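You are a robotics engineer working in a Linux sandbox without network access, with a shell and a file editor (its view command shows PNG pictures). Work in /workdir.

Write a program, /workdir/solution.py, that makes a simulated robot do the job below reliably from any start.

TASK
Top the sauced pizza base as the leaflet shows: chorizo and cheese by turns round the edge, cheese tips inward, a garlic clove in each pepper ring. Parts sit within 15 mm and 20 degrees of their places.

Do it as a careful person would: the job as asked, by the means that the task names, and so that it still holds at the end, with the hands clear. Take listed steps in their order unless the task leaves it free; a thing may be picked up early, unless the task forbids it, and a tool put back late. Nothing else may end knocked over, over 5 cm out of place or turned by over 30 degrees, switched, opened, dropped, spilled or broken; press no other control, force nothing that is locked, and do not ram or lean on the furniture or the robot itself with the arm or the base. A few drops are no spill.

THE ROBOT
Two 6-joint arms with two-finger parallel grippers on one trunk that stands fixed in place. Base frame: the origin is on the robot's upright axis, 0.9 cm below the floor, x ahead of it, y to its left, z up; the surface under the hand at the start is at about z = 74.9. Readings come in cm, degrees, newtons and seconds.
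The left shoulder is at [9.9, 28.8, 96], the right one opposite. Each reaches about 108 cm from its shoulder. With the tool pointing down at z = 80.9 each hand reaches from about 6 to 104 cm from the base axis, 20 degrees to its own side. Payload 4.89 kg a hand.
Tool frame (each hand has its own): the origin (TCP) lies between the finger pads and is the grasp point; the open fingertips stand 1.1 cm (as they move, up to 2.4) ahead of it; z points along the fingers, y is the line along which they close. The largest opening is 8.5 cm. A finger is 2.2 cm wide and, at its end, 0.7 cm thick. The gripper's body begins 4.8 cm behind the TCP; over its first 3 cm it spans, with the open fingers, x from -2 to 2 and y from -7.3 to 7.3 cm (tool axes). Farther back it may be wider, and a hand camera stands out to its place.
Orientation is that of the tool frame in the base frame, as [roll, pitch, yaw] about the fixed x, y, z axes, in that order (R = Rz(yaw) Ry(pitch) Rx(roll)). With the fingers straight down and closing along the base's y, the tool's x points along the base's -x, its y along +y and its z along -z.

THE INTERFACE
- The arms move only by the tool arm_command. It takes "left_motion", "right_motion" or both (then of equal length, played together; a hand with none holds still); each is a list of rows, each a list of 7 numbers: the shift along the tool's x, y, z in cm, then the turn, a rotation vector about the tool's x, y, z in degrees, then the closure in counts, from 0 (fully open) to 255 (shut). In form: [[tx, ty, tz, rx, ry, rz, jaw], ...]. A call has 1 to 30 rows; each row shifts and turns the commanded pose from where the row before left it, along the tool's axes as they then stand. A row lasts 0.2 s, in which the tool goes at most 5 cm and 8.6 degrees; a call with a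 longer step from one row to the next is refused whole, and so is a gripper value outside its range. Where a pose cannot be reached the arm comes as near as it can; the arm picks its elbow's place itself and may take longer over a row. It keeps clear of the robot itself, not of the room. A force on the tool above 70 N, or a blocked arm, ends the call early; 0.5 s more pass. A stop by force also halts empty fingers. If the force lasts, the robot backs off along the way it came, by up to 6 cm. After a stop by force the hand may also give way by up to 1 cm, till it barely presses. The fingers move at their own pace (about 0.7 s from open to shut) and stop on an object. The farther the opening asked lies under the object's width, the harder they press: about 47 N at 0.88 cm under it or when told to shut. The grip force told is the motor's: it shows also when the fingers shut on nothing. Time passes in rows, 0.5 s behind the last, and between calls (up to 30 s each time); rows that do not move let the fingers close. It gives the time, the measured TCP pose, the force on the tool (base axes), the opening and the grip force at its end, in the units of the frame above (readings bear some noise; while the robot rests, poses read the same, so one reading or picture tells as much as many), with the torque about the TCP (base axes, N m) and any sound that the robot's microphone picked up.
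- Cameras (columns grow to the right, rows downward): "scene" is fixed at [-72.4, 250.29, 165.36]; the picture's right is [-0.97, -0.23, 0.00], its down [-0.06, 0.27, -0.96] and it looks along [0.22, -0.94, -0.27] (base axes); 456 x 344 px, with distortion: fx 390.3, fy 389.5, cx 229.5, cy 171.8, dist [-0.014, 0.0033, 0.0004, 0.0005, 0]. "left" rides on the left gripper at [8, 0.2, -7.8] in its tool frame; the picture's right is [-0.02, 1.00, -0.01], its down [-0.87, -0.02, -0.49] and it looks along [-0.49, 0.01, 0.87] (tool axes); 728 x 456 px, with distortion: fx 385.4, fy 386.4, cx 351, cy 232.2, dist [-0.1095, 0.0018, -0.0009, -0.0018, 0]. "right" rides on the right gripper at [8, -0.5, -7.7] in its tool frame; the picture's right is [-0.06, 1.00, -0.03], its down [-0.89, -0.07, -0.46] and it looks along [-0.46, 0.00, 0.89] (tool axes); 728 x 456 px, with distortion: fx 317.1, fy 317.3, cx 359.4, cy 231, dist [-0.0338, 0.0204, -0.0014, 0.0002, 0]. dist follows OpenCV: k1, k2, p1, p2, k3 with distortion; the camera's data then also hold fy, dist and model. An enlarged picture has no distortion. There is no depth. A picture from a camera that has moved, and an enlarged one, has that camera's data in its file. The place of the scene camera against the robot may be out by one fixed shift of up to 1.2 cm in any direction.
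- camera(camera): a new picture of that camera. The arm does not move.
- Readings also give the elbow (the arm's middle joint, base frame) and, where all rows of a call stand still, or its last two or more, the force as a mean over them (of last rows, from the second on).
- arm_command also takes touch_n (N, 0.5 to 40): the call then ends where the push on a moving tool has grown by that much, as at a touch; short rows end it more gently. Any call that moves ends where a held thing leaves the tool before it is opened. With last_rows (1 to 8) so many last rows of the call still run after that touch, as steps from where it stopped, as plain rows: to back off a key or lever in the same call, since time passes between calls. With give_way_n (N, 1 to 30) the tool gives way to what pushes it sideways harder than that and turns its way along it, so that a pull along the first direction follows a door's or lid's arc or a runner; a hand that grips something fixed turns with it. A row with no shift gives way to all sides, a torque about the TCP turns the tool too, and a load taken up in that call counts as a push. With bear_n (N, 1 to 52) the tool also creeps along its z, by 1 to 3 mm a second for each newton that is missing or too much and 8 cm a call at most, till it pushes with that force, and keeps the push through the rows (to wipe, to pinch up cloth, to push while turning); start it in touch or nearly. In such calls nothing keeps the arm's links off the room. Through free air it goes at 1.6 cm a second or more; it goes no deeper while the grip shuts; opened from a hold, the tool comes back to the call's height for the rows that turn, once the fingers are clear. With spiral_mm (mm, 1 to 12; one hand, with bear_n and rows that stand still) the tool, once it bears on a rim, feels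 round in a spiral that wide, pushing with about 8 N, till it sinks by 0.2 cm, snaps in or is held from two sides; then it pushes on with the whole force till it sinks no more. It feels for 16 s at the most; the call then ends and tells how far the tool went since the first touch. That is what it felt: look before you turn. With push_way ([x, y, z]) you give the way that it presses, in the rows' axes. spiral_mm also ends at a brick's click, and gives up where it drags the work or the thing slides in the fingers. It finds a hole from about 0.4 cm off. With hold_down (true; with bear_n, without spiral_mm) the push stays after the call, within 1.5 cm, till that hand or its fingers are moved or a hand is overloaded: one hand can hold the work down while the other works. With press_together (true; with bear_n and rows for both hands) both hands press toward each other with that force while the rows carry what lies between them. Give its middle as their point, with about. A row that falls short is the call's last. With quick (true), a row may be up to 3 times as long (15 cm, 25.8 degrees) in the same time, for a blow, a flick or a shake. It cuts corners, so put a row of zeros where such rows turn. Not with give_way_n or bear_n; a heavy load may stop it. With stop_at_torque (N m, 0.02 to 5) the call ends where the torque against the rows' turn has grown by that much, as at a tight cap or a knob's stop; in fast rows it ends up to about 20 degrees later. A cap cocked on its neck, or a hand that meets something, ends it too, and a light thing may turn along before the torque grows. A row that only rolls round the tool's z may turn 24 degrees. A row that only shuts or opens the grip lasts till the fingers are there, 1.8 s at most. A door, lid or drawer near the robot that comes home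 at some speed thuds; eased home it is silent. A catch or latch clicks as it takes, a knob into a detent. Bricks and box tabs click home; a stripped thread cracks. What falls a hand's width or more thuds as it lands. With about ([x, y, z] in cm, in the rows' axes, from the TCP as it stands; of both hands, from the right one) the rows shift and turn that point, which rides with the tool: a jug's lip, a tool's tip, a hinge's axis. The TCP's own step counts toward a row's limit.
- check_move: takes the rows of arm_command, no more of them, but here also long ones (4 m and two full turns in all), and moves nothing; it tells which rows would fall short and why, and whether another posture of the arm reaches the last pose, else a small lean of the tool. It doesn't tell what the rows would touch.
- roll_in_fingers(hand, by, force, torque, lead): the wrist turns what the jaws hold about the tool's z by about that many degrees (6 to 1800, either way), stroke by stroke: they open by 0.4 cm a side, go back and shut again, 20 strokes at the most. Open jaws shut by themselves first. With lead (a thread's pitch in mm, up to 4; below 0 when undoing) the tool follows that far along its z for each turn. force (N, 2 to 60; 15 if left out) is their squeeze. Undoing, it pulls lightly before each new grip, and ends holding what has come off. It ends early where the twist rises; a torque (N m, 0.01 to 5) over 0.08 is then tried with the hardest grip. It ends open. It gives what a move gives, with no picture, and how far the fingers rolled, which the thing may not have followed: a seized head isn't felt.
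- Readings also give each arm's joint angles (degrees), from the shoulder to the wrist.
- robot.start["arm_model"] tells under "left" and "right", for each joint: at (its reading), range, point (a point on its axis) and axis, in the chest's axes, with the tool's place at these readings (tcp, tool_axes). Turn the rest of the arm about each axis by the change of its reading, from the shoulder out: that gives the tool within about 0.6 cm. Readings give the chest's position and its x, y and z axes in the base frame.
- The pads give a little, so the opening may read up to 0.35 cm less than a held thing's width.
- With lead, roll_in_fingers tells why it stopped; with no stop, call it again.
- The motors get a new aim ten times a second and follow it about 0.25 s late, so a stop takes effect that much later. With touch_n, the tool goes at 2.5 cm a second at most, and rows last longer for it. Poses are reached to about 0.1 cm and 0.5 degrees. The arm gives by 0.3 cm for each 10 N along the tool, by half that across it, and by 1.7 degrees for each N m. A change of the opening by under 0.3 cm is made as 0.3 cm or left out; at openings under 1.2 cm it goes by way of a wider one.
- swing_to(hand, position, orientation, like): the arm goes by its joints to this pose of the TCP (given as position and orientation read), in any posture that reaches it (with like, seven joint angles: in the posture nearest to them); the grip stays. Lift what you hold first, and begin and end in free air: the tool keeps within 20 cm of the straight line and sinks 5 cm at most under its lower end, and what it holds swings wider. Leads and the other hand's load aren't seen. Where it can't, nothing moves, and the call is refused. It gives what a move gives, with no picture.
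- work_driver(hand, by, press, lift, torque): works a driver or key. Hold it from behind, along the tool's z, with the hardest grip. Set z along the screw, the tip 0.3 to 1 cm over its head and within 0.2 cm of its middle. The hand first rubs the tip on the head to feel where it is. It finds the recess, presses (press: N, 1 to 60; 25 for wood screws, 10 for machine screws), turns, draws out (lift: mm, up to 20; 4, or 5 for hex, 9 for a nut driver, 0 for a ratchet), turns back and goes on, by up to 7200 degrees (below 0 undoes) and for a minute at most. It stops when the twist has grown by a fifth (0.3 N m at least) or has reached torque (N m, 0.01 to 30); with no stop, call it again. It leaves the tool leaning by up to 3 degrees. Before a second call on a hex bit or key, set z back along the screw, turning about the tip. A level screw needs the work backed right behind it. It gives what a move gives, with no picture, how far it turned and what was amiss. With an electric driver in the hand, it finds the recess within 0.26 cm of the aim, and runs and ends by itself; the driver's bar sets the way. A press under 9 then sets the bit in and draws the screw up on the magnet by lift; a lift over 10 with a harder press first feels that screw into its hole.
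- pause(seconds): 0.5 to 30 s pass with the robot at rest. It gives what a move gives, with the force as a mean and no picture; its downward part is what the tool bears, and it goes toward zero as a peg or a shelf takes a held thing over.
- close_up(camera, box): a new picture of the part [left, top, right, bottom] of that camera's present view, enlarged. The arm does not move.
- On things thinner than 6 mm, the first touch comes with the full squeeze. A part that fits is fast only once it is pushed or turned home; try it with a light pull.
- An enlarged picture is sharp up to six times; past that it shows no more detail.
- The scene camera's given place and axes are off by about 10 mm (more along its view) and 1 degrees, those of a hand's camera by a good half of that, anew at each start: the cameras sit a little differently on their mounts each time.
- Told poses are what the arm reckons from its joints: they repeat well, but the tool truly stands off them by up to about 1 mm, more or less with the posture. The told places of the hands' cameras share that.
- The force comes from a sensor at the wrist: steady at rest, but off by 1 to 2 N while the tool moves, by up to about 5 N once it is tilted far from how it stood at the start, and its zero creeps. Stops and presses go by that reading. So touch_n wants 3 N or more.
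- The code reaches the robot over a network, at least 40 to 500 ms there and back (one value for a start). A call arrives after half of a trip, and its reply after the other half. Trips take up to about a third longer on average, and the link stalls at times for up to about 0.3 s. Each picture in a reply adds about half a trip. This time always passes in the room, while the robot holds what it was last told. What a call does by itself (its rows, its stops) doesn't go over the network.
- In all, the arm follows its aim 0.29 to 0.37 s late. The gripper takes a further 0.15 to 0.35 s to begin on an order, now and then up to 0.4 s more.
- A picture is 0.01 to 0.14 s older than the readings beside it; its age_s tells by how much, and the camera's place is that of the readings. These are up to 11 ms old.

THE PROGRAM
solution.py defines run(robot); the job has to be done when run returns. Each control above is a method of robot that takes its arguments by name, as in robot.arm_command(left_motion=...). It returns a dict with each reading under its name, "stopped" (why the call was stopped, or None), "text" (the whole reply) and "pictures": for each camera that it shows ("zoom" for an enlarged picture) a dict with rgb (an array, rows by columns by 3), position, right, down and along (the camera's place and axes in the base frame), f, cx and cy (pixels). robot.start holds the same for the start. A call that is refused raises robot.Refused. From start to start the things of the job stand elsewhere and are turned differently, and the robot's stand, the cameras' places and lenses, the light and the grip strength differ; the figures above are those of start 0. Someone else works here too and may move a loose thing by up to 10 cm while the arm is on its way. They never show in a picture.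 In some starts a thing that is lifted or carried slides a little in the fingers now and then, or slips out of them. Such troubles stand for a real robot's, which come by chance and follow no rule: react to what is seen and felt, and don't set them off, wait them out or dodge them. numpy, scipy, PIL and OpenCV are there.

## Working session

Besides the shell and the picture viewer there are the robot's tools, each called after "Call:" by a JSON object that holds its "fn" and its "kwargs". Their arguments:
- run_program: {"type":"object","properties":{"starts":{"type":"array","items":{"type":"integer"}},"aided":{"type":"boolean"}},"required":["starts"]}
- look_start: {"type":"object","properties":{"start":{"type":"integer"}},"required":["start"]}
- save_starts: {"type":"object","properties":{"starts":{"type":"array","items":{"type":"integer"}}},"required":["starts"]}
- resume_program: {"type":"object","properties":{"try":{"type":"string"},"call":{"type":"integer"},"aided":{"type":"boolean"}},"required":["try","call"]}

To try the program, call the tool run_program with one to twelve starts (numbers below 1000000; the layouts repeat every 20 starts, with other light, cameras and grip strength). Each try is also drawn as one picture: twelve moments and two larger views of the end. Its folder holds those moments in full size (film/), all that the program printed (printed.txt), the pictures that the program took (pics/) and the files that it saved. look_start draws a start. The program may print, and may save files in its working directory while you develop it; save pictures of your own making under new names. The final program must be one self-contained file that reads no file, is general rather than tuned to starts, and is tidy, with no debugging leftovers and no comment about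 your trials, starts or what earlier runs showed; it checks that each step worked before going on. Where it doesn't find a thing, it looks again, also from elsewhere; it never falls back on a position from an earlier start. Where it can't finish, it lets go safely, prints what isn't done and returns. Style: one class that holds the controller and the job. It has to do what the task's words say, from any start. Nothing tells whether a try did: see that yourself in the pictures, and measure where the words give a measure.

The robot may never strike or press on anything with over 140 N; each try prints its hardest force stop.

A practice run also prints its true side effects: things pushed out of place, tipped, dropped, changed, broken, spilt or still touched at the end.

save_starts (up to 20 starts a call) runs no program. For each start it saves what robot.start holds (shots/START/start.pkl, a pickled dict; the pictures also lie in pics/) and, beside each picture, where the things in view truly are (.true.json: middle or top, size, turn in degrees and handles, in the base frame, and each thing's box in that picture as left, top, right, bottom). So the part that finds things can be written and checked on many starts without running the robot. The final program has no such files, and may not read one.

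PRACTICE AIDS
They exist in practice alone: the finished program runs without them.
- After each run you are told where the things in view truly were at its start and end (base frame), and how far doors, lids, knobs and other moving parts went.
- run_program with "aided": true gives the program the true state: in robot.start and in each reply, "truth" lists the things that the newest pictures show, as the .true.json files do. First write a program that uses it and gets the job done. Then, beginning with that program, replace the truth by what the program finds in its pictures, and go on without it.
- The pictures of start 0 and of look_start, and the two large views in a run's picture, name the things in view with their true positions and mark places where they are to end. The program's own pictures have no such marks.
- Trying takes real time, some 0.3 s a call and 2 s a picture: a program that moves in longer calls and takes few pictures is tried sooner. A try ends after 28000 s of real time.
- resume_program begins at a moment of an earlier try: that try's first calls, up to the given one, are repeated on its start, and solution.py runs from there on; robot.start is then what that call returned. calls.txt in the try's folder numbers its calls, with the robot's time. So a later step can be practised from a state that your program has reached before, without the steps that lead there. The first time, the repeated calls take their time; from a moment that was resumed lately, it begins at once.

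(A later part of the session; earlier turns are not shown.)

```bash
cd /workdir; cat dev/p2_vision.py
```

```text
# ---------------------------------------------------------------- the pizza base

def spot_sauce(views, z):
    """Rough centre and radius of the large red disc, or None."""
    grid = level_grid(WORK_AREA, z, 2)
    red, seen = np.zeros((2, *grid.shape[:2]), np.float32)
    for view in views:
        colours, clear = sample(view, grid)
        colours = log_colour(colours)
        red += clear & (colours[..., 0] - colours[..., 1] > 0.55)
        seen += clear
    share = red / np.maximum(seen, 1)
    reach = np.hypot(*np.mgrid[-32:33, -32:33]) / 2
    best = (0.3, None)
    for radius in np.arange(10.5, 14.6, 0.5):
        disc, rim = reach < radius, (reach >= radius) & (reach < radius + 1.5)
        match = cv2.filter2D(share, -1, disc / disc.sum() - rim / rim.sum())
        band = disc & (reach > radius - 1.5)
        match += cv2.filter2D(share, -1, band / band.sum() - rim / rim.sum())
        _, peak, _, (column, row) = cv2.minMaxLoc(match / 2)
        if peak > best[0]:
            best = (peak, (grid[row, column].astype(float), radius))
    return best[1]


def sauce_edge(view, centre, radius, span):
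    """Where sauce meets crust, sought within `span` of the given circle.

    Returns rays to it in the camera's axes, and how many rays there should have been.
    """
    outward = heading(np.arange(0.0, 360.0, 3.0))
    points = centre + outward[:, None] * (radius + np.arange(-span, span, 0.02))[:, None]
    colours, clear = sample(view, points)
    redness = log_colour(colours) @ np.float32([1, -1, 0])
    rise = gaussian_filter1d(-redness if span > 1 else colours[..., 1], 4, axis=1, order=1)
    sight = unit(centre + outward * radius - view.eye)
    in_sight = clear.all(axis=1) & ((sight * outward).sum(axis=1) > -0.3) & (sight[:, 2] < -0.55)
    found = in_sight & (redness[:, :8].mean(axis=1) - redness[:, -8:].mean(axis=1) > 0.12)
    return (points[found, rise[found].argmax(axis=1)] - view.eye) @ view.axes.T, in_sight.sum()


def sauce_in_place(view, centre, radius, span):
    """False where the view shows that the sauce's edge is not within `span` of this circle."""
    edge, expected = sauce_edge(view, centre, radius, span)
    return expected < 12 or len(edge) > 0.6 * expected


def calibrate(views, centre, radius, table=None):
    """Fit the sauce's circle and both cameras' mounting errors to its edge in all views."""
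    mount = {"left": slice(4, 10), "right": slice(10, 16)}

    def misfit(guess, edges):
        parts = [0.05 * guess[4:]]
        if table is not None:
            parts.append(np.full(40, guess[2] - table - SAUCE_HEIGHT * guess[3] / SAUCE_RADIUS))
        for view, edge in zip(views, edges):
            view = remounted(view, guess[mount[view.hand]])
            parts.append(apart(cast(view.eye, edge @ view.axes, guess[2]), guess) - guess[3])
        return np.concatenate(parts)

    found = np.r_[centre, radius, np.zeros(12)]
    for span in (1.8, 0.6, 0.4):
        edges = [sauce_edge(remounted(view, found[mount[view.hand]]), found[:3], found[3], span)[0]
                 for view in views]
        found = least_squares(misfit, found, args=(edges,), loss="soft_l1", f_scale=0.04).x
    return found[:3], found[3], {hand: found[mount[hand]] for hand in SIDE}


def centre_sauce(views, centre, radius):
    """Refine the centre of a sauce disc whose height and radius are known."""
    for span in (1.8, 0.6, 0.4):
        edge = np.vstack([cast(view.eye, sauce_edge(view, centre, radius, span)[0] @ view.axes, centre[2])
                          for view in views])
        if len(edge) < 40:
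            return None
        fit = least_squares(lambda guess: apart(edge, guess) - radius, centre[:2], loss="soft_l1", f_scale=0.04)
        centre = np.r_[fit.x, centre[2]]
    return centre


# Points all round the crust, half a degree apart, in units of the sauce's radius.
CRUST_BAND = heading(np.arange(0.0, 360.0, 0.5)) * np.linspace(1.02, 1.15, 66)[:, None, None]


def crust_waves(colours, clear):
    """How far the crust's wavy ridge strays outward, from the colours at CRUST_BAND."""
    band = gaussian_filter(log_colour(colours).mean(axis=2), 2, mode=("nearest", "wrap"))
    smooth = gaussian_filter1d(band, 16, axis=1, mode="wrap")
    slope = np.gradient(smooth, axis=0)[14:48]
    stray = -((band - smooth)[14:48] * slope).sum(axis=0) / ((slope ** 2).sum(axis=0) + 1e-6)
    usable = gaussian_filter1d(clear.all(axis=0) * 1.0, 12, mode="wrap") > 0.95
    return np.clip(stray, -2, 2) * usable


def crust_turn(seen, drawn, about):
    """The turn within 68 degrees of `about` that lays the drawn crust on the one seen."""
    turns = np.round(about) + np.arange(-68.0, 68.5, 0.5)
    match = np.array([seen @ np.roll(drawn, round(2 * angle)) for angle in turns])
    match /= np.linalg.norm(seen) * np.linalg.norm(drawn) + 1e-9
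    return turns[match.argmax()] if match.max() > 0.35 else about


# ---------------------------------------------------------------- the leaflet

def on_leaflet(leaflet, spots):
    """Base-frame points of spots on the sheet; a leaflet is (x, y, z, yaw, width)."""
    away, right = heading(leaflet[..., 3]), heading(leaflet[..., 3] - 90)
    slope = np.radians(LEAFLET_SLOPE)
    upward = away * np.cos(slope) + UP * np.sin(slope)
    spots = np.asarray(spots, float)
    return leaflet[..., :3] + leaflet[..., 4:] * (spots[..., :1] * right + spots[..., 1:] * upward)


def leaflet_corners(leaflet):
    """Corners of the wedge that the sheet and its prop take up."""
    sheet = on_leaflet(leaflet, list(product((-0.505, 0.505), (0.0, LEAFLET_LENGTH))))
    return np.vstack([sheet, sheet * (1, 1, 0) + UP * leaflet[2]])


def find_leaflet(views, table):
    """The leaflet's pose from its eight red discs on white paper, or None."""
    around = heading(np.arange(0.0, 360.0, 45.0))[:, :2]
    redness = [cv2.GaussianBlur(log_colour(view.rgb) @ np.float32([1, -1, 0]), (0, 0), 1.5)
               for view in views]

    def contrast(trials, inside, outside):
        leaflets = np.insert(trials, 2, table, axis=1).astype(np.float32)
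        spokes = LEAFLET_DISC_SIZES[:, None] * around
        spots = [(LEAFLET_DISCS[:, None] + spokes * share).reshape(-1, 2) for share in (inside, outside)]
        points = on_leaflet(leaflets[:, None, None], spots)
        total, seen = np.zeros((2, len(trials), len(spots[0])))
        for view, red in zip(views, redness):
            pixels = project(view, points).astype(np.float32).reshape(len(trials), -1, 2)
            value = cv2.remap(red, pixels, None, cv2.INTER_LINEAR).reshape(len(trials), 2, -1)
            clear = cv2.remap(view.clear, pixels, None, cv2.INTER_NEAREST).reshape(value.shape).all(axis=1)
            total += clear * np.tanh(3 * (value[:, 0] - value[:, 1]))
            seen += clear
        return (total / np.maximum(seen, 2)).mean(axis=1)

    grid = np.array(list(product(range(68, 112, 2), range(-26, 27, 2), (-12, -4, 4, 12), (38, 43))), float)
    rough = np.concatenate([contrast(part, 0.6, 1.27) for part in np.array_split(grid, 10)])
    starts, _ = climb(lambda trials: contrast(trials, 0.7, 1.25), grid[np.argsort(-rough)[:8]], (1, 1, 3, 2))
    found, scores = climb(lambda trials: contrast(trials, 0.95, 1.07), starts[:2], (0.4, 0.4, 1.2, 0.8), 16)
    return np.insert(found[0], 2, table) if scores[0] > 0.2 else None


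def read_order(view, leaflet):
    """The kinds of topping in the order of the leaflet's steps, told by their icons' colours."""
    patch = np.stack(np.meshgrid(*[np.linspace(-0.034, 0.034, 35)] * 2), axis=-1)
    icons = [log_colour(sample(view, on_leaflet(leaflet, icon + patch))[0]) for icon in LEAFLET_ICONS]
    middle = np.s_[12:23, 12:23]
    tests = {"chorizo": lambda icon: -np.median(icon[middle][..., 1]),
             "green ring": lambda icon: np.percentile(icon @ (-1, 1, 0), 90) - np.median(icon[middle] @ (-1, 1, 0)),
             "yellow ring": lambda icon: np.percentile(icon @ (1, 0, -1), 90) - np.median(icon[middle] @ (1, 0, -1)),
             "cheese": lambda icon: np.median(icon[middle] @ (1, 0, -1)) - np.percentile(icon @ (1, 0, -1), 20),
             "garlic": lambda icon: 0}
    order = [None] * len(icons)
    for kind, test in tests.items():
        step = max((step for step, taken in enumerate(order) if not taken), key=lambda step: test(icons[step]))
        order[step] = kind
    return order


def read_pattern(view, leaflet):
    """The places that the picture from above shows, and the waves of its crust.

    A place's angle counts from the top of the picture, and so does its yaw.
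    """
    def drawn(points):
        spots = LEAFLET_DISCS[-1] + (points[..., 1::-1] * (-1, 1)) * LEAFLET_DISC_SIZES[-1]
        return sample(view, on_leaflet(leaflet, spots))

    outward = heading(np.arange(0.0, 360.0, 3.0))[:, :2]
    spokes = outward[:, None] * np.linspace(0.85, 1.15, 120)[:, None]
    redness = gaussian_filter1d(log_colour(drawn(spokes)[0]) @ (1, -1, 0), 1.5, axis=1)
    red = redness > (np.percentile(redness[:, :50], 70) + np.percentile(redness[:, 75:], 70)) / 2
    edge = spokes[np.arange(len(red)), red.shape[1] - 1 - red[:, ::-1].argmax(axis=1)]

    def stretch(oval):
        return np.array([(oval[2], oval[4]), (oval[4], oval[3])])

    oval = least_squares(lambda oval: np.linalg.norm((edge - oval[:2]) @ np.linalg.inv(stretch(oval)), axis=1) - 1,
                         (0, 0, 1, 1, 0), loss="soft_l1", f_scale=0.003).x

    def colour(radius, angle, loop):
        points = (radius * heading(angle)[:2] + loop) / SAUCE_RADIUS
        return log_colour(drawn(points[None] @ stretch(oval) + oval[:2])[0][0])

    places = []
    inner, outer = np.arange(0.0, 360.0, 90.0), np.arange(0.0, 360.0, 30.0)
    green = [np.percentile(colour(INNER_CIRCLE, angle, ring_outline(0.18)) @ (-1, 1, 0), 70) for angle in inner]
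    for angle, is_green in zip(inner, green > np.median(green)):
        places += [(RINGS[0 if is_green else 1], INNER_CIRCLE, angle), ("garlic", INNER_CIRCLE, angle)]
    pale = [np.median(colour(OUTER_CIRCLE, angle, 0.5 * outward)[:, 1]) for angle in outer]
    for angle, is_pale in zip(outer, pale > np.median(pale)):
        places.append(("cheese" if is_pale else "chorizo", OUTER_CIRCLE, angle))
    places = [SimpleNamespace(kind=kind, radius=radius, angle=angle, piece=None) for kind, radius, angle in places]
    return places, crust_waves(*drawn(CRUST_BAND[..., :2] @ stretch(oval) + oval[:2]))


# ---------------------------------------------------------------- the table from above

def overhead(view, area, z, density):
    """The view laid on a level plane: window in the area's grid, log colours, weights."""
    grid = level_grid(area, z, density)
    foot, reach = view.eye[:2] - area[:2], view.eye[2] - z
    (left, top), (right, bottom) = (
        np.clip((foot + sign * reach) * density + (0, 0), low, np.array(grid.shape[1::-1]) - 8 + low).astype(int)
        for sign, low in ((-1, 0), (1, 8)))
    window = np.s_[top:bottom, left:right]
    colours, clear = sample(view, grid[window])
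    steepness = -unit(grid[window] - view.eye)[..., 2]
    weight = cv2.erode(clear.astype(np.uint8), np.ones((7, 7))) * np.clip(steepness - 0.72, 0, 0.2) / 0.2
    return window, log_colour(colours), weight.astype(np.float32)


def mosaic(views, z, density):
    """One log-colour picture of the work area from above, and where it shows anything."""
    layers = [overhead(view, WORK_AREA, z, density) for view in views]
    shape = level_grid(WORK_AREA, z, density).shape
    for _ in range(4):
        total, weights = np.zeros(shape, np.float32), np.full(shape[:2], 1e-6, np.float32)
        for window, colours, weight in layers:
            total[window] += colours * weight[..., None]
            weights[window] += weight
        picture = total / weights[..., None]
        for window, colours, weight in layers:
            if weight.any():
                colours -= np.median((colours - picture[window])[weight > 0][::7], axis=0)
    return picture, weights > 0.05


def rectangle_corners(rectangles):
    """Corners of rectangles given as (x, y, length, width, yaw)."""
    rectangles = np.asarray(rectangles, float)[..., None, :]
    along, across = heading(rectangles[..., 4])[..., :2], heading(rectangles[..., 4] + 90)[..., :2]
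    shares = np.array([(0.5, 0.5), (-0.5, 0.5), (-0.5, -0.5), (0.5, -0.5)]) * rectangles[..., 2:4]
    return rectangles[..., :2] + shares[..., :1] * along + shares[..., 1:] * across


def find_boards(views, table, pizza):
    """The wooden boards' corners; wood is warmer in colour than the table."""
    density = 5
    picture, seen = mosaic(views, table + BOARD_HEIGHT, density)
    warmth = cv2.GaussianBlur(picture @ np.float32([1, 0, -1]), (0, 0), 1.0)
    seen &= apart(level_grid(WORK_AREA, table, density), pizza.centre) > PAN_RADIUS * pizza.scale
    seen = seen.astype(np.uint8)

    def contrast(trials, offset):
        corners = rectangle_corners(trials)
        sides = np.roll(corners, -1, axis=1) - corners
        points = corners[:, :, None] + sides[:, :, None] * np.linspace(0.05, 0.95, 12)[:, None]
        outward = unit(sides[..., ::-1] * (1, -1))[:, :, None]
        cells = [((points + sign * offset * outward - WORK_AREA[:2]) * density)
                 .reshape(len(trials), -1, 2).astype(np.float32) for sign in (-1, 1)]
        inside, outside = (cv2.remap(warmth, cell, None, cv2.INTER_LINEAR) for cell in cells)
        known = np.prod([cv2.remap(seen, cell, None, cv2.INTER_NEAREST) for cell in cells], axis=0)
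        by_side = np.sort((known * np.tanh(6 * (inside - outside))).reshape(len(trials), 4, -1).mean(axis=2))
        return by_side @ (0.25, 0.45, 0.15, 0.15) * (trials[:, 2:4].min(axis=1) > 15)

    grid = np.array(list(product(range(40, 100, 2), range(-58, 59, 2), [28], [23], range(-90, 90, 12))), float)
    rough = contrast(grid, 2.0)
    boards = []
    for _ in range(2):
        starts, _ = climb(lambda trials: contrast(trials, 1.0), grid[np.argsort(-rough)[:10]], (1, 1, 2, 2, 4))
        found, scores = climb(lambda trials: contrast(trials, 0.25), starts[:3], (0.4, 0.4, 0.8, 0.8, 1.5), 16)
        if scores[0] < 0.25:
            break
        boards.append(rectangle_corners(found[0]))
        rough[apart(grid, found[0]) < 20] = -1
    return boards


# ---------------------------------------------------------------- the toppings

def ring_outline(inset):
    angles = np.arange(0.0, 360.0, 10.0)
    return heading(angles)[:, :2] * (2.5 - inset + 0.2 * abs(np.sin(np.radians(2 * angles))))[:, None]


OUTLINE = {
    "chorizo": 1.83 * heading(np.arange(0.0, 360.0, 10.0))[:, :2],
    "cheese": np.array([(-1.95, 0.5), (-1.95, -0.5), (1.68, -1.49), (1.68, 1.49)]),
    "garlic": np.array([(1.3, 0.3), (1.0, 0.52), (0.5, 0.66), (-0.1, 0.73), (-0.7, 0.72),
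                        (-1.1, 0.62), (-1.3, 0.42), (-1.3, 0.02), (-1.05, -0.4), (-0.6, -0.68),
                        (-0.1, -0.77), (0.35, -0.68), (0.75, -0.42), (1.05, -0.1)]),
    "green ring": ring_outline(0.0),
< truncated lines 289-292 >
...-1.55), (1.95, 1.55)])
CLOVE_ON_EDGE = np.array([(1.3, 0.0), (0.8, 0.36), (0.2, 0.57), (-0.4, 0.6), (-1.0, 0.44), (-1.3, 0.18),
                          (-1.3, -0.18), (-1.0, -0.44), (-0.4, -0.6), (0.2, -0.57), (0.8, -0.36)])
FACES = {kind: {"up": [outline] + [RING_HOLE] * (kind in RINGS)} for kind, outline in OUTLINE.items()}
FACES["garlic"].update(down=[OUTLINE["garlic"][::-1] * (1, -1)], edge=[CLOVE_ON_EDGE])

# Weights of the log colours under which a topping stands out: (on table or board, on sauce).
CONTRAST = {
    "chorizo": ((1, -1.3, 0.3), (-1, 0, 0)),
    "cheese": ((0, 1, 0), (0, 1, 0)),
    "garlic": ((0, 0.5, 0.5), (0, 0.5, 0.5)),
    "green ring": ((-1, 1.5, -0.5), (-1, 1, 0)),
    "yellow ring": ((0.7, 0.7, -1), (0, 1, 0)),
}
# Ranges of the log colours against the table's: red over green, green over blue, green.
HUES = {
    "chorizo": ((0.1, 1.4), (-0.6, 0.9), (-2.5, 0.4)),
    "cheese": ((-0.2, 0.16), (-0.2, 0.4), (-0.6, 1.5)),
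    "garlic": ((-0.2, 0.16), (-0.25, 0.3), (-0.6, 1.5)),
    "green ring": ((-0.8, -0.02), (0.15, 2.5), (-1.8, 0.6)),
    "yellow ring": ((-0.02, 0.5), (0.3, 2.5), (-1.0, 1.0)),
}
YAW_STEPS = {"chorizo": (0,), "cheese": range(0, 360, 20), "garlic": range(0, 360, 30),
             "green ring": (0, 30, 60), "yellow ring": (0, 30, 60)}
YAW_STARTS = {"chorizo": (0,), "cheese": (0, 120, 240), "garlic": range(0, 360, 60),
              "green ring": (0, 45), "yellow ring": (0, 45)}


def stencil(kind, yaw, scale, density):
    """The topping's top face as a filter kernel, divided by the length of its outline."""
    fine, half = 4, int(3.2 * density)
    size = 2 * half + 1
    loops = [loop @ turn(UP * yaw)[:2, :2].T * scale * density * fine + (size * fine - 1) / 2
             for loop in FACES[kind]["up"]]
    face = cv2.fillPoly(np.zeros((size * fine,) * 2, np.float32),
                        [np.round(loop).astype(np.int32) for loop in loops], 1.0)
    length = sum(cv2.arcLength(loop.astype(np.float32), True) for loop in loops) / fine
    return cv2.resize(face, (size, size), interpolation=cv2.INTER_AREA) / length


def bulge(channel):
    """Summed over a region, this tells how much of its outline runs along a falling edge."""
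    channel = cv2.GaussianBlur(channel, (0, 0), 0.7)
    along_y, along_x = np.gradient(channel)
    strength = np.hypot(along_x, along_y) + 0.03
    return -np.gradient(along_x / strength, axis=1) - np.gradient(along_y / strength, axis=0)


def spot_toppings(views, area, table, pizza):
    """Rough poses of whatever looks like a topping in the area, the likeliest first."""
    density, heights = 7, table + np.array([0.75, 1.35, 2.0])
    grid = level_grid(area, table, density)
    radius = apart(grid, pizza.centre) / pizza.scale
    on_sauce, on_rim = radius < SAUCE_RADIUS + 1, abs(radius - PAN_RADIUS + 0.8) < 1.5
    fused = np.zeros((len(heights), len(CONTRAST) + 1, *radius.shape), np.float32)
    for view in views:
        window, colours, weight = overhead(view, area, heights[1], density)
        layers = [weight * np.where(on_sauce[window], bulge(colours @ np.float32(red)),
                                    bulge(colours @ np.float32(plain))) for plain, red in CONTRAST.values()]
        foot = (view.eye[:2] - grid[window][0, 0, :2]) * density
        for level, z in zip(fused, heights):
            shrink = (view.eye[2] - z) / (view.eye[2] - heights[1])
            warp = np.column_stack([np.eye(2) * shrink, foot * (1 - shrink)])
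            for total, layer in zip(level, layers + [weight]):
                total[window] += cv2.warpAffine(layer, warp, weight.shape[::-1])
    spotted = []
    for index, kind in enumerate(CONTRAST):
        options = list(product(range(len(heights)), YAW_STEPS[kind]))
        means = fused[:, index] / (fused[:, -1] + 0.05)
        best, choice = np.zeros(radius.shape, np.float32), np.zeros(radius.shape, np.uint8)
        for number, (level, yaw) in enumerate(options):
            match = cv2.filter2D(means[level], -1, stencil(kind, yaw, pizza.scale, density))
            choice[match > best] = number
            best = np.maximum(best, match)
        peaks = (best == cv2.dilate(best, np.ones((15, 15)))) & (best > 0.25) & ~on_rim
        for row, column in np.argwhere(peaks):
            level, yaw = options[choice[row, column]]
            centre = np.r_[grid[row, column, :2], heights[level] - (0.1 if kind == "garlic" else 0.35)]
            spotted.append(SimpleNamespace(kind=kind, centre=centre, axes=turn(UP * yaw), score=best[row, column]))
    return sorted(spotted, key=lambda piece: -piece.score)


def rim_points(loop, count):
    """Evenly spaced points along a closed outline, with their outward normals."""
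    sides = np.roll(loop, -1, axis=0) - loop
    lengths = np.linalg.norm(sides, axis=1)
    ends = np.cumsum(lengths)
    marks = (np.arange(count) + 0.5) * ends[-1] / count
    index = np.searchsorted(ends, marks)
    points = loop[index] + sides[index] * (1 - (ends[index] - marks) / lengths[index])[:, None]
    return points, unit(sides[index, ::-1] * (1, -1))


def edge_maps(view, centre, blur):
    """Slopes of the log colours on a level patch round the centre, as heights of steps."""
    density, reach = min(1.6 / blur, 36), 5.0
    area = np.r_[centre[:2] - reach, centre[:2] + reach]
    colours, clear = sample(view, level_grid(area, centre[2], density))
    colours = cv2.GaussianBlur(log_colour(colours), (0, 0), blur * density)
    pixel = np.linalg.norm(view.eye - centre) / view.focal[0]
    slopes = np.stack(np.gradient(colours, axis=(1, 0)), axis=2) * clear[..., None, None]
    slopes[[0, -1]] = slopes[:, [0, -1]] = 0
    return SimpleNamespace(slopes=(slopes * 2.5 * np.hypot(blur, pixel) * density).astype(np.float32),
                           eye=view.eye, z=centre[2], origin=area[:2], density=density)


def pose_axes(poses):
    """Axes of toppings whose poses are (x, y, z of the top face, yaw, tilt about x, tilt about y)."""
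    return turn(poses[:, [4, 5, 3]] * (1, 1, 0)) @ turn(poses[:, 3:4] * UP)


def edge_support(kind, loops, scale, maps, contrast, poses):
    """For each pose, the share of the topping's visible edges that the pictures bear out."""
    flat, outward = (np.vstack(part) for part in zip(*(rim_points(loop, 32) for loop in loops)))
    axes = pose_axes(poses).astype(np.float32)
    plane, up = axes[:, :, :2].transpose(0, 2, 1), axes[:, None, :, 2]
    rim = np.float32(flat * scale) @ plane + np.float32(poses[:, None, :3])
    normals = np.float32(outward) @ plane
    tangents = np.cross(up, normals)
    support = 0
    for patch in maps:
        sight = rim - np.float32(patch.eye)
        across = unit(np.cross(sight, tangents)[..., :2] + np.float32(1e-6))

        def response(offsets):
            spots = patch.eye[:2] + offsets[..., :2] * ((patch.z - patch.eye[2]) / offsets[..., 2:])
            cells = np.clip((spots - patch.origin) * patch.density + 0.5, 0, len(patch.slopes) - 1).astype(int)
            slopes = patch.slopes[cells[..., 1], cells[..., 0]]
            over = slopes[..., 0, :] * across[..., :1] + slopes[..., 1, :] * across[..., 1:]
            step = np.einsum("...c,...c", over, over)
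            stray = np.maximum(np.einsum("...dc,...dc", slopes, slopes) - step, 0)
            return np.sqrt(step) / (np.sqrt(step + 16 * stray) + 0.2), over

        upper, over = response(sight)
        edges = upper * (0.65 - 0.35 * np.tanh(12 * (over @ np.float32(contrast))))
        if kind != "garlic":
            lower, _ = response(sight - up * np.float32(THICKNESS[kind] * scale))
            facing = np.clip(-8 * np.einsum("...c,...c", unit(sight), normals) - 0.4, 0, 1)
            share = 0.7 if kind == "chorizo" else 0.3
            edges += facing * (share * lower + (1 - share) * (upper if kind == "cheese" else edges) - edges)
        support = support + edges.mean(axis=1)
    return support / len(maps)


def likeness(piece, views, scale):
    """From 0 to 1: whether the piece has its kind's hue and stands out on all sides."""
    def colours(flat):
        height = 0.1 if piece.kind == "garlic" else 0.4
        points = piece.centre + scale * np.dstack([flat, np.full(flat.shape[:2], height)]) @ piece.axes.T
        return np.array([log_colour(sample(view, points)[0]) - view.grey for view in views])

    rim, outward = rim_points(OUTLINE[piece.kind], 24)
    face = ring_outline(0.18) if piece.kind in RINGS else 0.55 * rim
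    red, green, blue = np.median(colours(face[None]), axis=(1, 2)).mean(axis=0)
    if not all(low < hue < high for hue, (low, high) in zip((red - green, green - blue, green), HUES[piece.kind])):
        return 0.0
    crossings = colours(rim[:, None] + outward[:, None] * np.linspace(-0.3, 0.6, 8)[:, None])
    faintest = np.percentile(np.ptp(crossings, axis=2).max(axis=2).mean(axis=0), 15)
    return faintest / (faintest + 0.08)


def fit_topping(guess, views, pizza, ground, search):
    """Refine a topping's pose against its edges in the views.

    The search is "quick", "thorough", or "level", which keeps the height and the tilt.
    """
    kind, scale = guess.kind, pizza.scale
    half = THICKNESS[kind] * scale / 2
    rise, tilts = (0.0, 0.0) if kind == "garlic" else (half, 1.0)
    top = guess.centre + guess.axes[:, 2] * rise
    levels = height_at(ground, guess.centre + 0.8 * COMPASS) + half + rise
    contrast = CONTRAST[kind][int(apart(top, pizza.centre) < SAUCE_RADIUS * scale)]
    maps = [[edge_maps(view, top, blur) for view in views]
            for blur in ((0.1,) if search == "quick" else (0.14, 0.07, 0.03))]
    spread = np.array([0.2, 0.2, 0.3, 10, 9 * tilts, 9 * tilts])
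    slant = swing(UP, guess.axes[:, 2])
    yaw = bearing(turn(-slant) @ guess.axes[:, 0])
    if search == "level":
        spread *= (1, 1, 0, 1, 0, 0)
        stances = [(top + shift, slant) for shift in [0, *(0.45 * COMPASS[::2])]]
    else:
        stances = [(top, slant), (np.r_[top[:2], levels.max()], np.zeros(3))]

    def settle(face, poses):
        for patches, keep, share in zip(maps, (None, 8, 4), (1, 0.6, 0.25)):
            distinct = [pose for index, pose in enumerate(poses)
                        if not any((abs(pose - other) <= spread * 0.6).all() for other in poses[:index])]
            poses, scores = climb(partial(plausible, face, patches), distinct[:keep], spread * share, 12, shrink=0.87)
        return scores[0], face, poses[:1]

    def plausible(face, patches, poses):
        return (edge_support(kind, FACES[kind][face], scale, patches, contrast, poses) - 0.02 * (face != "up")
                - 0.0008 * np.minimum(np.hypot(poses[:, 4], poses[:, 5]), 10)
                - 0.3 * np.maximum(levels.min() - 0.2 - poses[:, 2], 0))

    starts = [np.r_[place, yaw + extra, lean[:2]] for (place, lean), extra in product(stances, YAW_STARTS[kind])]
    results = [settle(face, starts) for face in FACES[kind]]
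    if search == "thorough" and tilts:
        first = results[0][2][0]
        results.append(settle("up", [
            np.r_[first[:2] + shift * np.cross(axis, UP)[:2], levels.min() + angle / 60, first[3] + extra, angle * axis[:2]]
            for angle, axis, shift, extra in product((24, 44), COMPASS, (-0.2, 0.2), YAW_STARTS[kind])]))
    score, face, pose = max(results, key=lambda result: result[0])
    level = levels[abs(levels - pose[0, 2]).argmin()]
    if np.hypot(*pose[0, 4:]) < 9 and abs(pose[0, 2] - level) < 0.33:
        pose[0, [2, 4, 5]] = level, 0, 0
    axes = pose_axes(pose)[0]
    piece = SimpleNamespace(kind=kind, centre=pose[0, :3] - axes[:, 2] * rise, axes=axes, face=face)
    piece.score = score * likeness(piece, views, scale)
    return piece


def body_points(piece, scale):
    """The corners of the topping's upper and lower faces."""
    flat = CHEESE_WITH_RIND if piece.kind == "cheese" else OUTLINE[piece.kind]
    local = [np.column_stack([flat, np.full(len(flat), side * THICKNESS[piece.kind] / 2)]) for side in (-1, 1)]
    return piece.centre + scale * np.vstack(local) @ piece.axes.T


def matches(piece, model, tolerance):
    """Whether a topping lies where and as the model does."""
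    relative = model.axes.T @ piece.axes
    angles = (np.linalg.norm(swing(UP, relative[:, 2])), abs(wrap(bearing(relative[:, 0]), SYMMETRY[piece.kind])))
    return np.linalg.norm(piece.centre - model.centre) < tolerance and max(angles) < TURN_TOLERANCE


def overlap(first, second, scale):
    """Whether two toppings claim the same room; a clove has room inside a ring."""
    distance, kinds = apart(first.centre, second.centre) / scale, {first.kind, second.kind}
    if "garlic" in kinds and kinds & set(RINGS):
        return False
    return distance < (1.2 if kinds == {"garlic"} else 2.0)


def find_toppings(views, pizza, ground, known):
    """The toppings that the views show besides the known ones, the most certain first."""
    fitted = []
    for guess in spot_toppings(views, WORK_AREA, ground.min(), pizza):
        nearest = sorted((view for view in views if sample(view, (guess.centre + COMPASS)[None])[1].mean() > 0.6),
                         key=lambda view: np.linalg.norm(view.eye - guess.centre))[:3]
        if nearest and guess.score * likeness(guess, nearest, pizza.scale) > 0.16:
            piece = fit_topping(guess, nearest, pizza, ground, "quick")
            piece.score *= min(1.0, 0.45 + guess.score)
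            if piece.score > 0.15:
                fitted.append(piece)
    found = []
    for piece in sorted(fitted, key=lambda piece: -piece.score - 0.3 * (piece.kind in RINGS)):
        if not any(overlap(piece, other, pizza.scale) for other in known + found):
            found.append(piece)
    return found


@lru_cache(maxsize=None)
def grasps(kind, scale):
    """Tool poses that hold a topping, in its own frame, the cheapest first."""
    outline = scale * rim_points(CHEESE_WITH_RIND if kind == "cheese" else OUTLINE[kind], 400)[0]
    found = []
    for (angle, anchor, cost), twin, slide, lean, height in product(
            GRIPS[kind], (0, 180), (0.0, -0.5, 0.5), (0, -15, 15, -30, 30, -45, 45), (0.18, 0.42)):
        closing, along = heading(angle + twin), heading(angle + twin + 90)
        middle = anchor * scale * along[0] + slide
        span = outline[abs(outline @ along[:2] - middle) < PAD_WIDTH / 2] @ closing[:2]
        width = span.max() - span.min()
        axes = turn(closing * lean) @ np.column_stack([along, closing, -UP])
        low_side = -np.sign(round(axes[2, 0], 6)) * PAD_WIDTH / 2
        low_corner = (along * (middle + low_side * (1 - abs(lean) / 45)) + closing * (span.min() + width / 2)
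                      + UP * (height - THICKNESS[kind] * scale / 2))
        found.append(SimpleNamespace(
            position=low_corner - axes @ (low_side, 0, fingertip(width - SQUEEZE[kind])), axes=axes, width=width,
            cost=cost + (lean / 10) ** 2 + (20 * abs(slide) + 100 * (height - 0.18)) * (1 + abs(lean) / 15)))
    return sorted(found, key=lambda grasp: grasp.cost)
```

```bash
cd /workdir; for s in 2 4 13; do echo == $s; grep -E "CURVE|STOP" runs/010_start$s/log.txt | cut -c1-700 | uniq -f1 | head -40; done; sed -n 286,294p dev/p2_vision.py
```

```text
== 2
[64/28]   STOP stopped in row 16 (right hand): the force on the tool changed by as much as was asked; the commanded pose now lies on the row's line, as far
[81/32]   STOP stopped in row 2 (right hand): the held thing left the tool; the commanded pose is now the measured one
[82/32] CURVE green ring right dir 0 w 4.99 0.25:0.29/1.1 0.22:0.25/1.7 0.18:0.20/3.0 0.15:0.18/4.1 0.12:0.18/4.6 0.08:0.05/10.5S 0.05:0.14/6.9
[97/34] CURVE yellow ring right dir 90 w 4.99 0.25:0.25/1.2 0.22:0.20/2.2 0.18:0.20/2.6 0.15:0.14/7.4 0.12:0.14/7.8 0.08:0.14/6.0 0.05:0.20/0.2
[123/36] CURVE chorizo left dir 60 w 3.61 0.26:0.24/0.1 0.22:0.15/0.0 0.19:0.11/0.0 0.16:0.06/0.1 0.13:0.06/0.0 0.09:0.00/0.3 0.06:0.02/0.4 0.03:-0.05/0.2 -0.01:-0.05/0.5 -0.04:-0.13/0.7 -0.07:-0.24/1.5 -0.11:-0.13/1.3 -0.14:-0.24/2.1 -0.17:-0.29/2.5 -0.20:-0.24/1.7 -0.24:-0.24/1.9 -0.27:-0.24/2.0
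[144/38]   STOP stopped in row 2 (right hand): the held thing left the tool; the commanded pose is now the measured one
[147/38] CURVE cheese right dir 0 w 3.85 0.25:0.15/0.0 0.22:0.15/0.1 0.18:0.07/0.1 0.15:0.07/0.0 0.12:0.02/0.1 0.09:0.02/0.0 0.05:0.00/0.4 0.02:0.00/0.7 -0.01:0.00/2.9 -0.05:0.00/4.8 -0.08:0.00/5.6 -0.11:-0.04/3.4S -0.15:-0.04/11.0 -0.18:-0.04/13.3 -0.21:-0.04/11.8
[167/40]   STOP stopped in row 2 (right hand): the held thing left the tool; the commanded pose is now the measured one
[169/40] CURVE cheese right dir 90 w 3.06 0.25:0.13/0.0 0.22:0.13/0.0 0.18:0.06/0.1 0.15:0.11/0.1 0.11:0.02/0.0 0.07:0.02/0.0 0.03:0.02/0.2 -0.00:-0.02/1.1 -0.04:-0.02/2.2 -0.08:-0.02/3.2 -0.12:-0.02/4.9 -0.15:-0.02/4.4S -0.19:-0.02/12.4 -0.23:-0.02/8.4
[194/42]   STOP stopped in row 2 (left hand): the held thing left the tool; the commanded pose is now the measured one
[196/42] CURVE garlic left dir 90 w 1.48 0.24:0.28/0.0 0.21:0.24/0.2 0.18:0.24/0.1 0.15:0.19/0.1 0.11:0.13/0.0 0.08:0.13/0.0 0.05:0.13/0.2 0.01:0.08/0.1 -0.02:-0.01/0.1 -0.05:-0.01/0.0 -0.09:-0.01/0.0 -0.12:-0.05/1.0 -0.15:-0.05/3.1 -0.18:-0.05/4.9 -0.22:-0.05/5.8 -0.25:-0.05/4.2S -0.28:-0.05/10.9 -0.32:-0.05/15.7
== 4
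[64/28]   STOP stopped in row 17 (right hand): the force on the tool changed by as much as was asked; the commanded pose now lies on the row's line, as far
[75/32]   STOP stopped in row 20 (right hand): the force on the tool changed by as much as was asked; the commanded pose now lies on the row's line, as far
[82/32] CURVE green ring right dir 0 w 4.91 0.27:0.24/0.9 0.23:0.16/1.1 0.20:0.16/0.3 0.17:0.10/0.0 0.13:0.10/0.3 0.10:0.02/0.2 0.06:0.05/0.2
[90/34]   STOP stopped in row 19 (right hand): the force on the tool changed by as much as was asked; the commanded pose now lies on the row's line, as far
[103/34] CURVE yellow ring right dir 90 w 4.91 0.27:0.21/0.1 0.23:0.13/0.0 0.20:0.13/0.1 0.17:0.10/0.0 0.13:0.10/0.0 0.10:0.05/0.1 0.06:0.02/2.1 0.03:0.05/1.4 -0.00:-0.04/2.2 -0.04:-0.07/2.3 -0.07:-0.26/2.5 -0.10:-0.12/2.5 -0.14:-0.15/2.1
[128/36] CURVE chorizo left dir 60 w 3.55 0.25:0.17/0.1 0.22:0.17/0.1 0.19:0.09/0.0 0.15:0.09/0.1 0.12:0.06/0.6 0.09:0.06/0.3 0.05:0.06/0.0 0.02:-0.08/0.4 -0.01:-0.02/0.7 -0.05:-0.27/0.8 -0.08:-0.16/0.7 -0.11:-0.16/0.5 -0.14:-0.19/0.3 -0.18:-0.27/1.0 -0.21:-0.39/1.1 -0.24:-0.44/1.2
[148/38]   STOP stopped in row 2 (right hand): the held thing left the tool; the commanded pose is now the measured one
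[152/38] CURVE cheese right dir 0 w 3.78 0.25:0.14/0.0 0.22:0.14/0.1 0.18:0.14/0.1 0.15:0.06/0.2 0.12:0.06/0.1 0.08:-0.03/0.1 0.05:-0.03/0.1 0.02:-0.03/0.5 -0.02:-0.03/3.4 -0.05:-0.03/3.8 -0.08:0.31/1.8S -0.11:-0.03/4.6S -0.15:-0.03/8.5 -0.18:-0.03/8.6 -0.21:-0.03/10.7S
[172/40]   STOP stopped in row 2 (right hand): the held thing left the tool; the commanded pose is now the measured one
[175/40] CURVE cheese right dir 90 w 3.01 0.23:0.18/0.0 0.20:0.10/0.1 0.16:0.10/0.0 0.12:0.04/0.0 0.08:0.04/0.1 0.05:0.04/0.0 0.01:-0.01/0.3 -0.03:-0.01/0.6 -0.06:-0.01/3.5 -0.10:-0.01/4.3 -0.14:-0.01/5.1 -0.18:-0.01/5.1S -0.21:-0.04/8.5 -0.25:-0.04/10.4 -0.29:-0.04/10.6S
[201/42]   STOP stopped in row 2 (right hand): the held thing left the tool; the commanded pose is now the measured one
[202/42] CURVE garlic right dir 90 w 1.46 0.24:0.22/0.0 0.20:0.25/0.1 0.17:0.19/0.0 0.14:0.22/0.0 0.10:0.11/0.1 0.07:0.11/0.0 0.04:0.11/0.1 0.00:0.05/0.0 -0.03:0.02/0.0 -0.06:-0.03/0.1 -0.09:-0.06/0.2 -0.13:-0.06/0.5 -0.16:-0.06/4.0 -0.19:-0.06/5.3 -0.23:0.81/0.5 -0.26:-0.06/9.6 -0.29:-0.06/11.2 -0.33:-0.06/8.6S -0.36:-0.06/15.5S
== 13
[64/28]   STOP stopped in row 18 (right hand): the force on the tool changed by as much as was asked; the commanded pose now lies on the row's line, as far
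[82/32] CURVE green ring right dir 0 w 4.65 0.26:0.23/0.9 0.22:0.19/1.4 0.19:-0.41/10.5 0.15:0.15/0.1 0.12:0.02/0.0 0.09:-0.01/0.1 0.05:-0.05/0.0
[98/34] CURVE yellow ring right dir 90 w 4.65 0.26:0.27/0.0 0.22:0.23/1.2 0.19:0.19/1.1 0.15:0.15/1.3 0.12:0.11/2.2 0.09:0.11/1.9 0.05:0.07/2.3 0.02:0.07/2.1
[127/36] CURVE chorizo left dir 75 w 3.35 0.25:0.17/0.1 0.22:0.17/0.0 0.19:0.13/0.1 0.15:0.13/0.2 0.12:-0.00/0.2 0.09:0.05/0.1 0.05:0.05/0.1 0.02:-0.00/0.0 -0.01:-0.10/0.1 -0.04:-0.10/0.0 -0.08:-0.10/0.0 -0.11:-0.19/0.1 -0.15:-0.23/0.0 -0.19:-0.23/0.1 -0.22:-0.27/0.0 -0.26:-0.31/0.1 -0.30:-0.31/0.0 -0.33:-0.39/0.0 -0.37:-0.39/0.0 -0.41:-0.39/0.1
[150/38]   STOP stopped in row 2 (right hand): the held thing left the tool; the commanded pose is now the measured one
[151/38] CURVE cheese right dir 0 w 3.58 0.25:0.18/0.0 0.22:0.18/0.1 0.18:0.11/0.0 0.15:0.11/0.1 0.12:0.11/0.0 0.08:0.02/0.0 0.05:0.02/0.2 0.02:0.02/0.1 -0.01:-0.02/1.0 -0.05:-0.02/1.8 -0.08:-0.02/2.2 -0.11:-0.06/5.2 -0.15:-0.06/4.8 -0.18:-0.06/4.1S -0.21:-0.06/6.8
[172/40]   STOP stopped in row 2 (right hand): the held thing left the tool; the commanded pose is now the measured one
[174/40] CURVE cheese right dir 90 w 2.85 0.24:0.19/0.1 0.21:0.19/0.1 0.17:0.11/0.0 0.13:0.11/0.1 0.09:0.07/0.2 0.06:-0.01/0.0 0.02:-0.01/0.2 -0.02:-0.01/0.3 -0.06:-0.01/1.9 -0.09:-0.01/2.1 -0.13:-0.04/2.2 -0.17:-0.04/3.8 -0.21:-0.04/2.6S -0.24:-0.04/3.9 -0.28:-0.04/4.5
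[200/42]   STOP stopped in row 2 (left hand): the held thing left the tool; the commanded pose is now the measured one
[201/42] CURVE garlic left dir 90 w 1.38 0.25:0.26/0.0 0.21:0.26/0.1 0.18:0.18/0.0 0.15:0.18/0.0 0.11:0.18/0.0 0.08:0.10/0.1 0.05:0.10/0.1 0.02:0.10/0.2 -0.02:-0.02/0.1 -0.05:-0.02/0.1 -0.08:-0.02/0.0 -0.12:-0.02/1.2 -0.15:-0.02/2.0 -0.18:-0.02/2.3 -0.22:-0.02/4.3 -0.25:-0.02/4.7 -0.28:-0.02/5.4S -0.32:-0.02/6.1
                        (-1.1, 0.62), (-1.3, 0.42), (-1.3, 0.02), (-1.05, -0.4), (-0.6, -0.68),
                        (-0.1, -0.77), (0.35, -0.68), (0.75, -0.42), (1.05, -0.1)]),
    "green ring": ring_outline(0.0),
    "yellow ring": ring_outline(0.0),
}
RING_HOLE = ring_outline(0.37)[::-1]
CHEESE_WITH_RIND = np.array([(-1.95, 0.5), (-1.95, -0.5), (1.95, -1.55), (1.95, 1.55)])
CLOVE_ON_EDGE = np.array([(1.3, 0.0), (0.8, 0.36), (0.2, 0.57), (-0.4, 0.6), (-1.0, 0.44), (-1.3, 0.18),
                          (-1.3, -0.18), (-1.0, -0.44), (-0.4, -0.6), (0.2, -0.57), (0.8, -0.36)])
```

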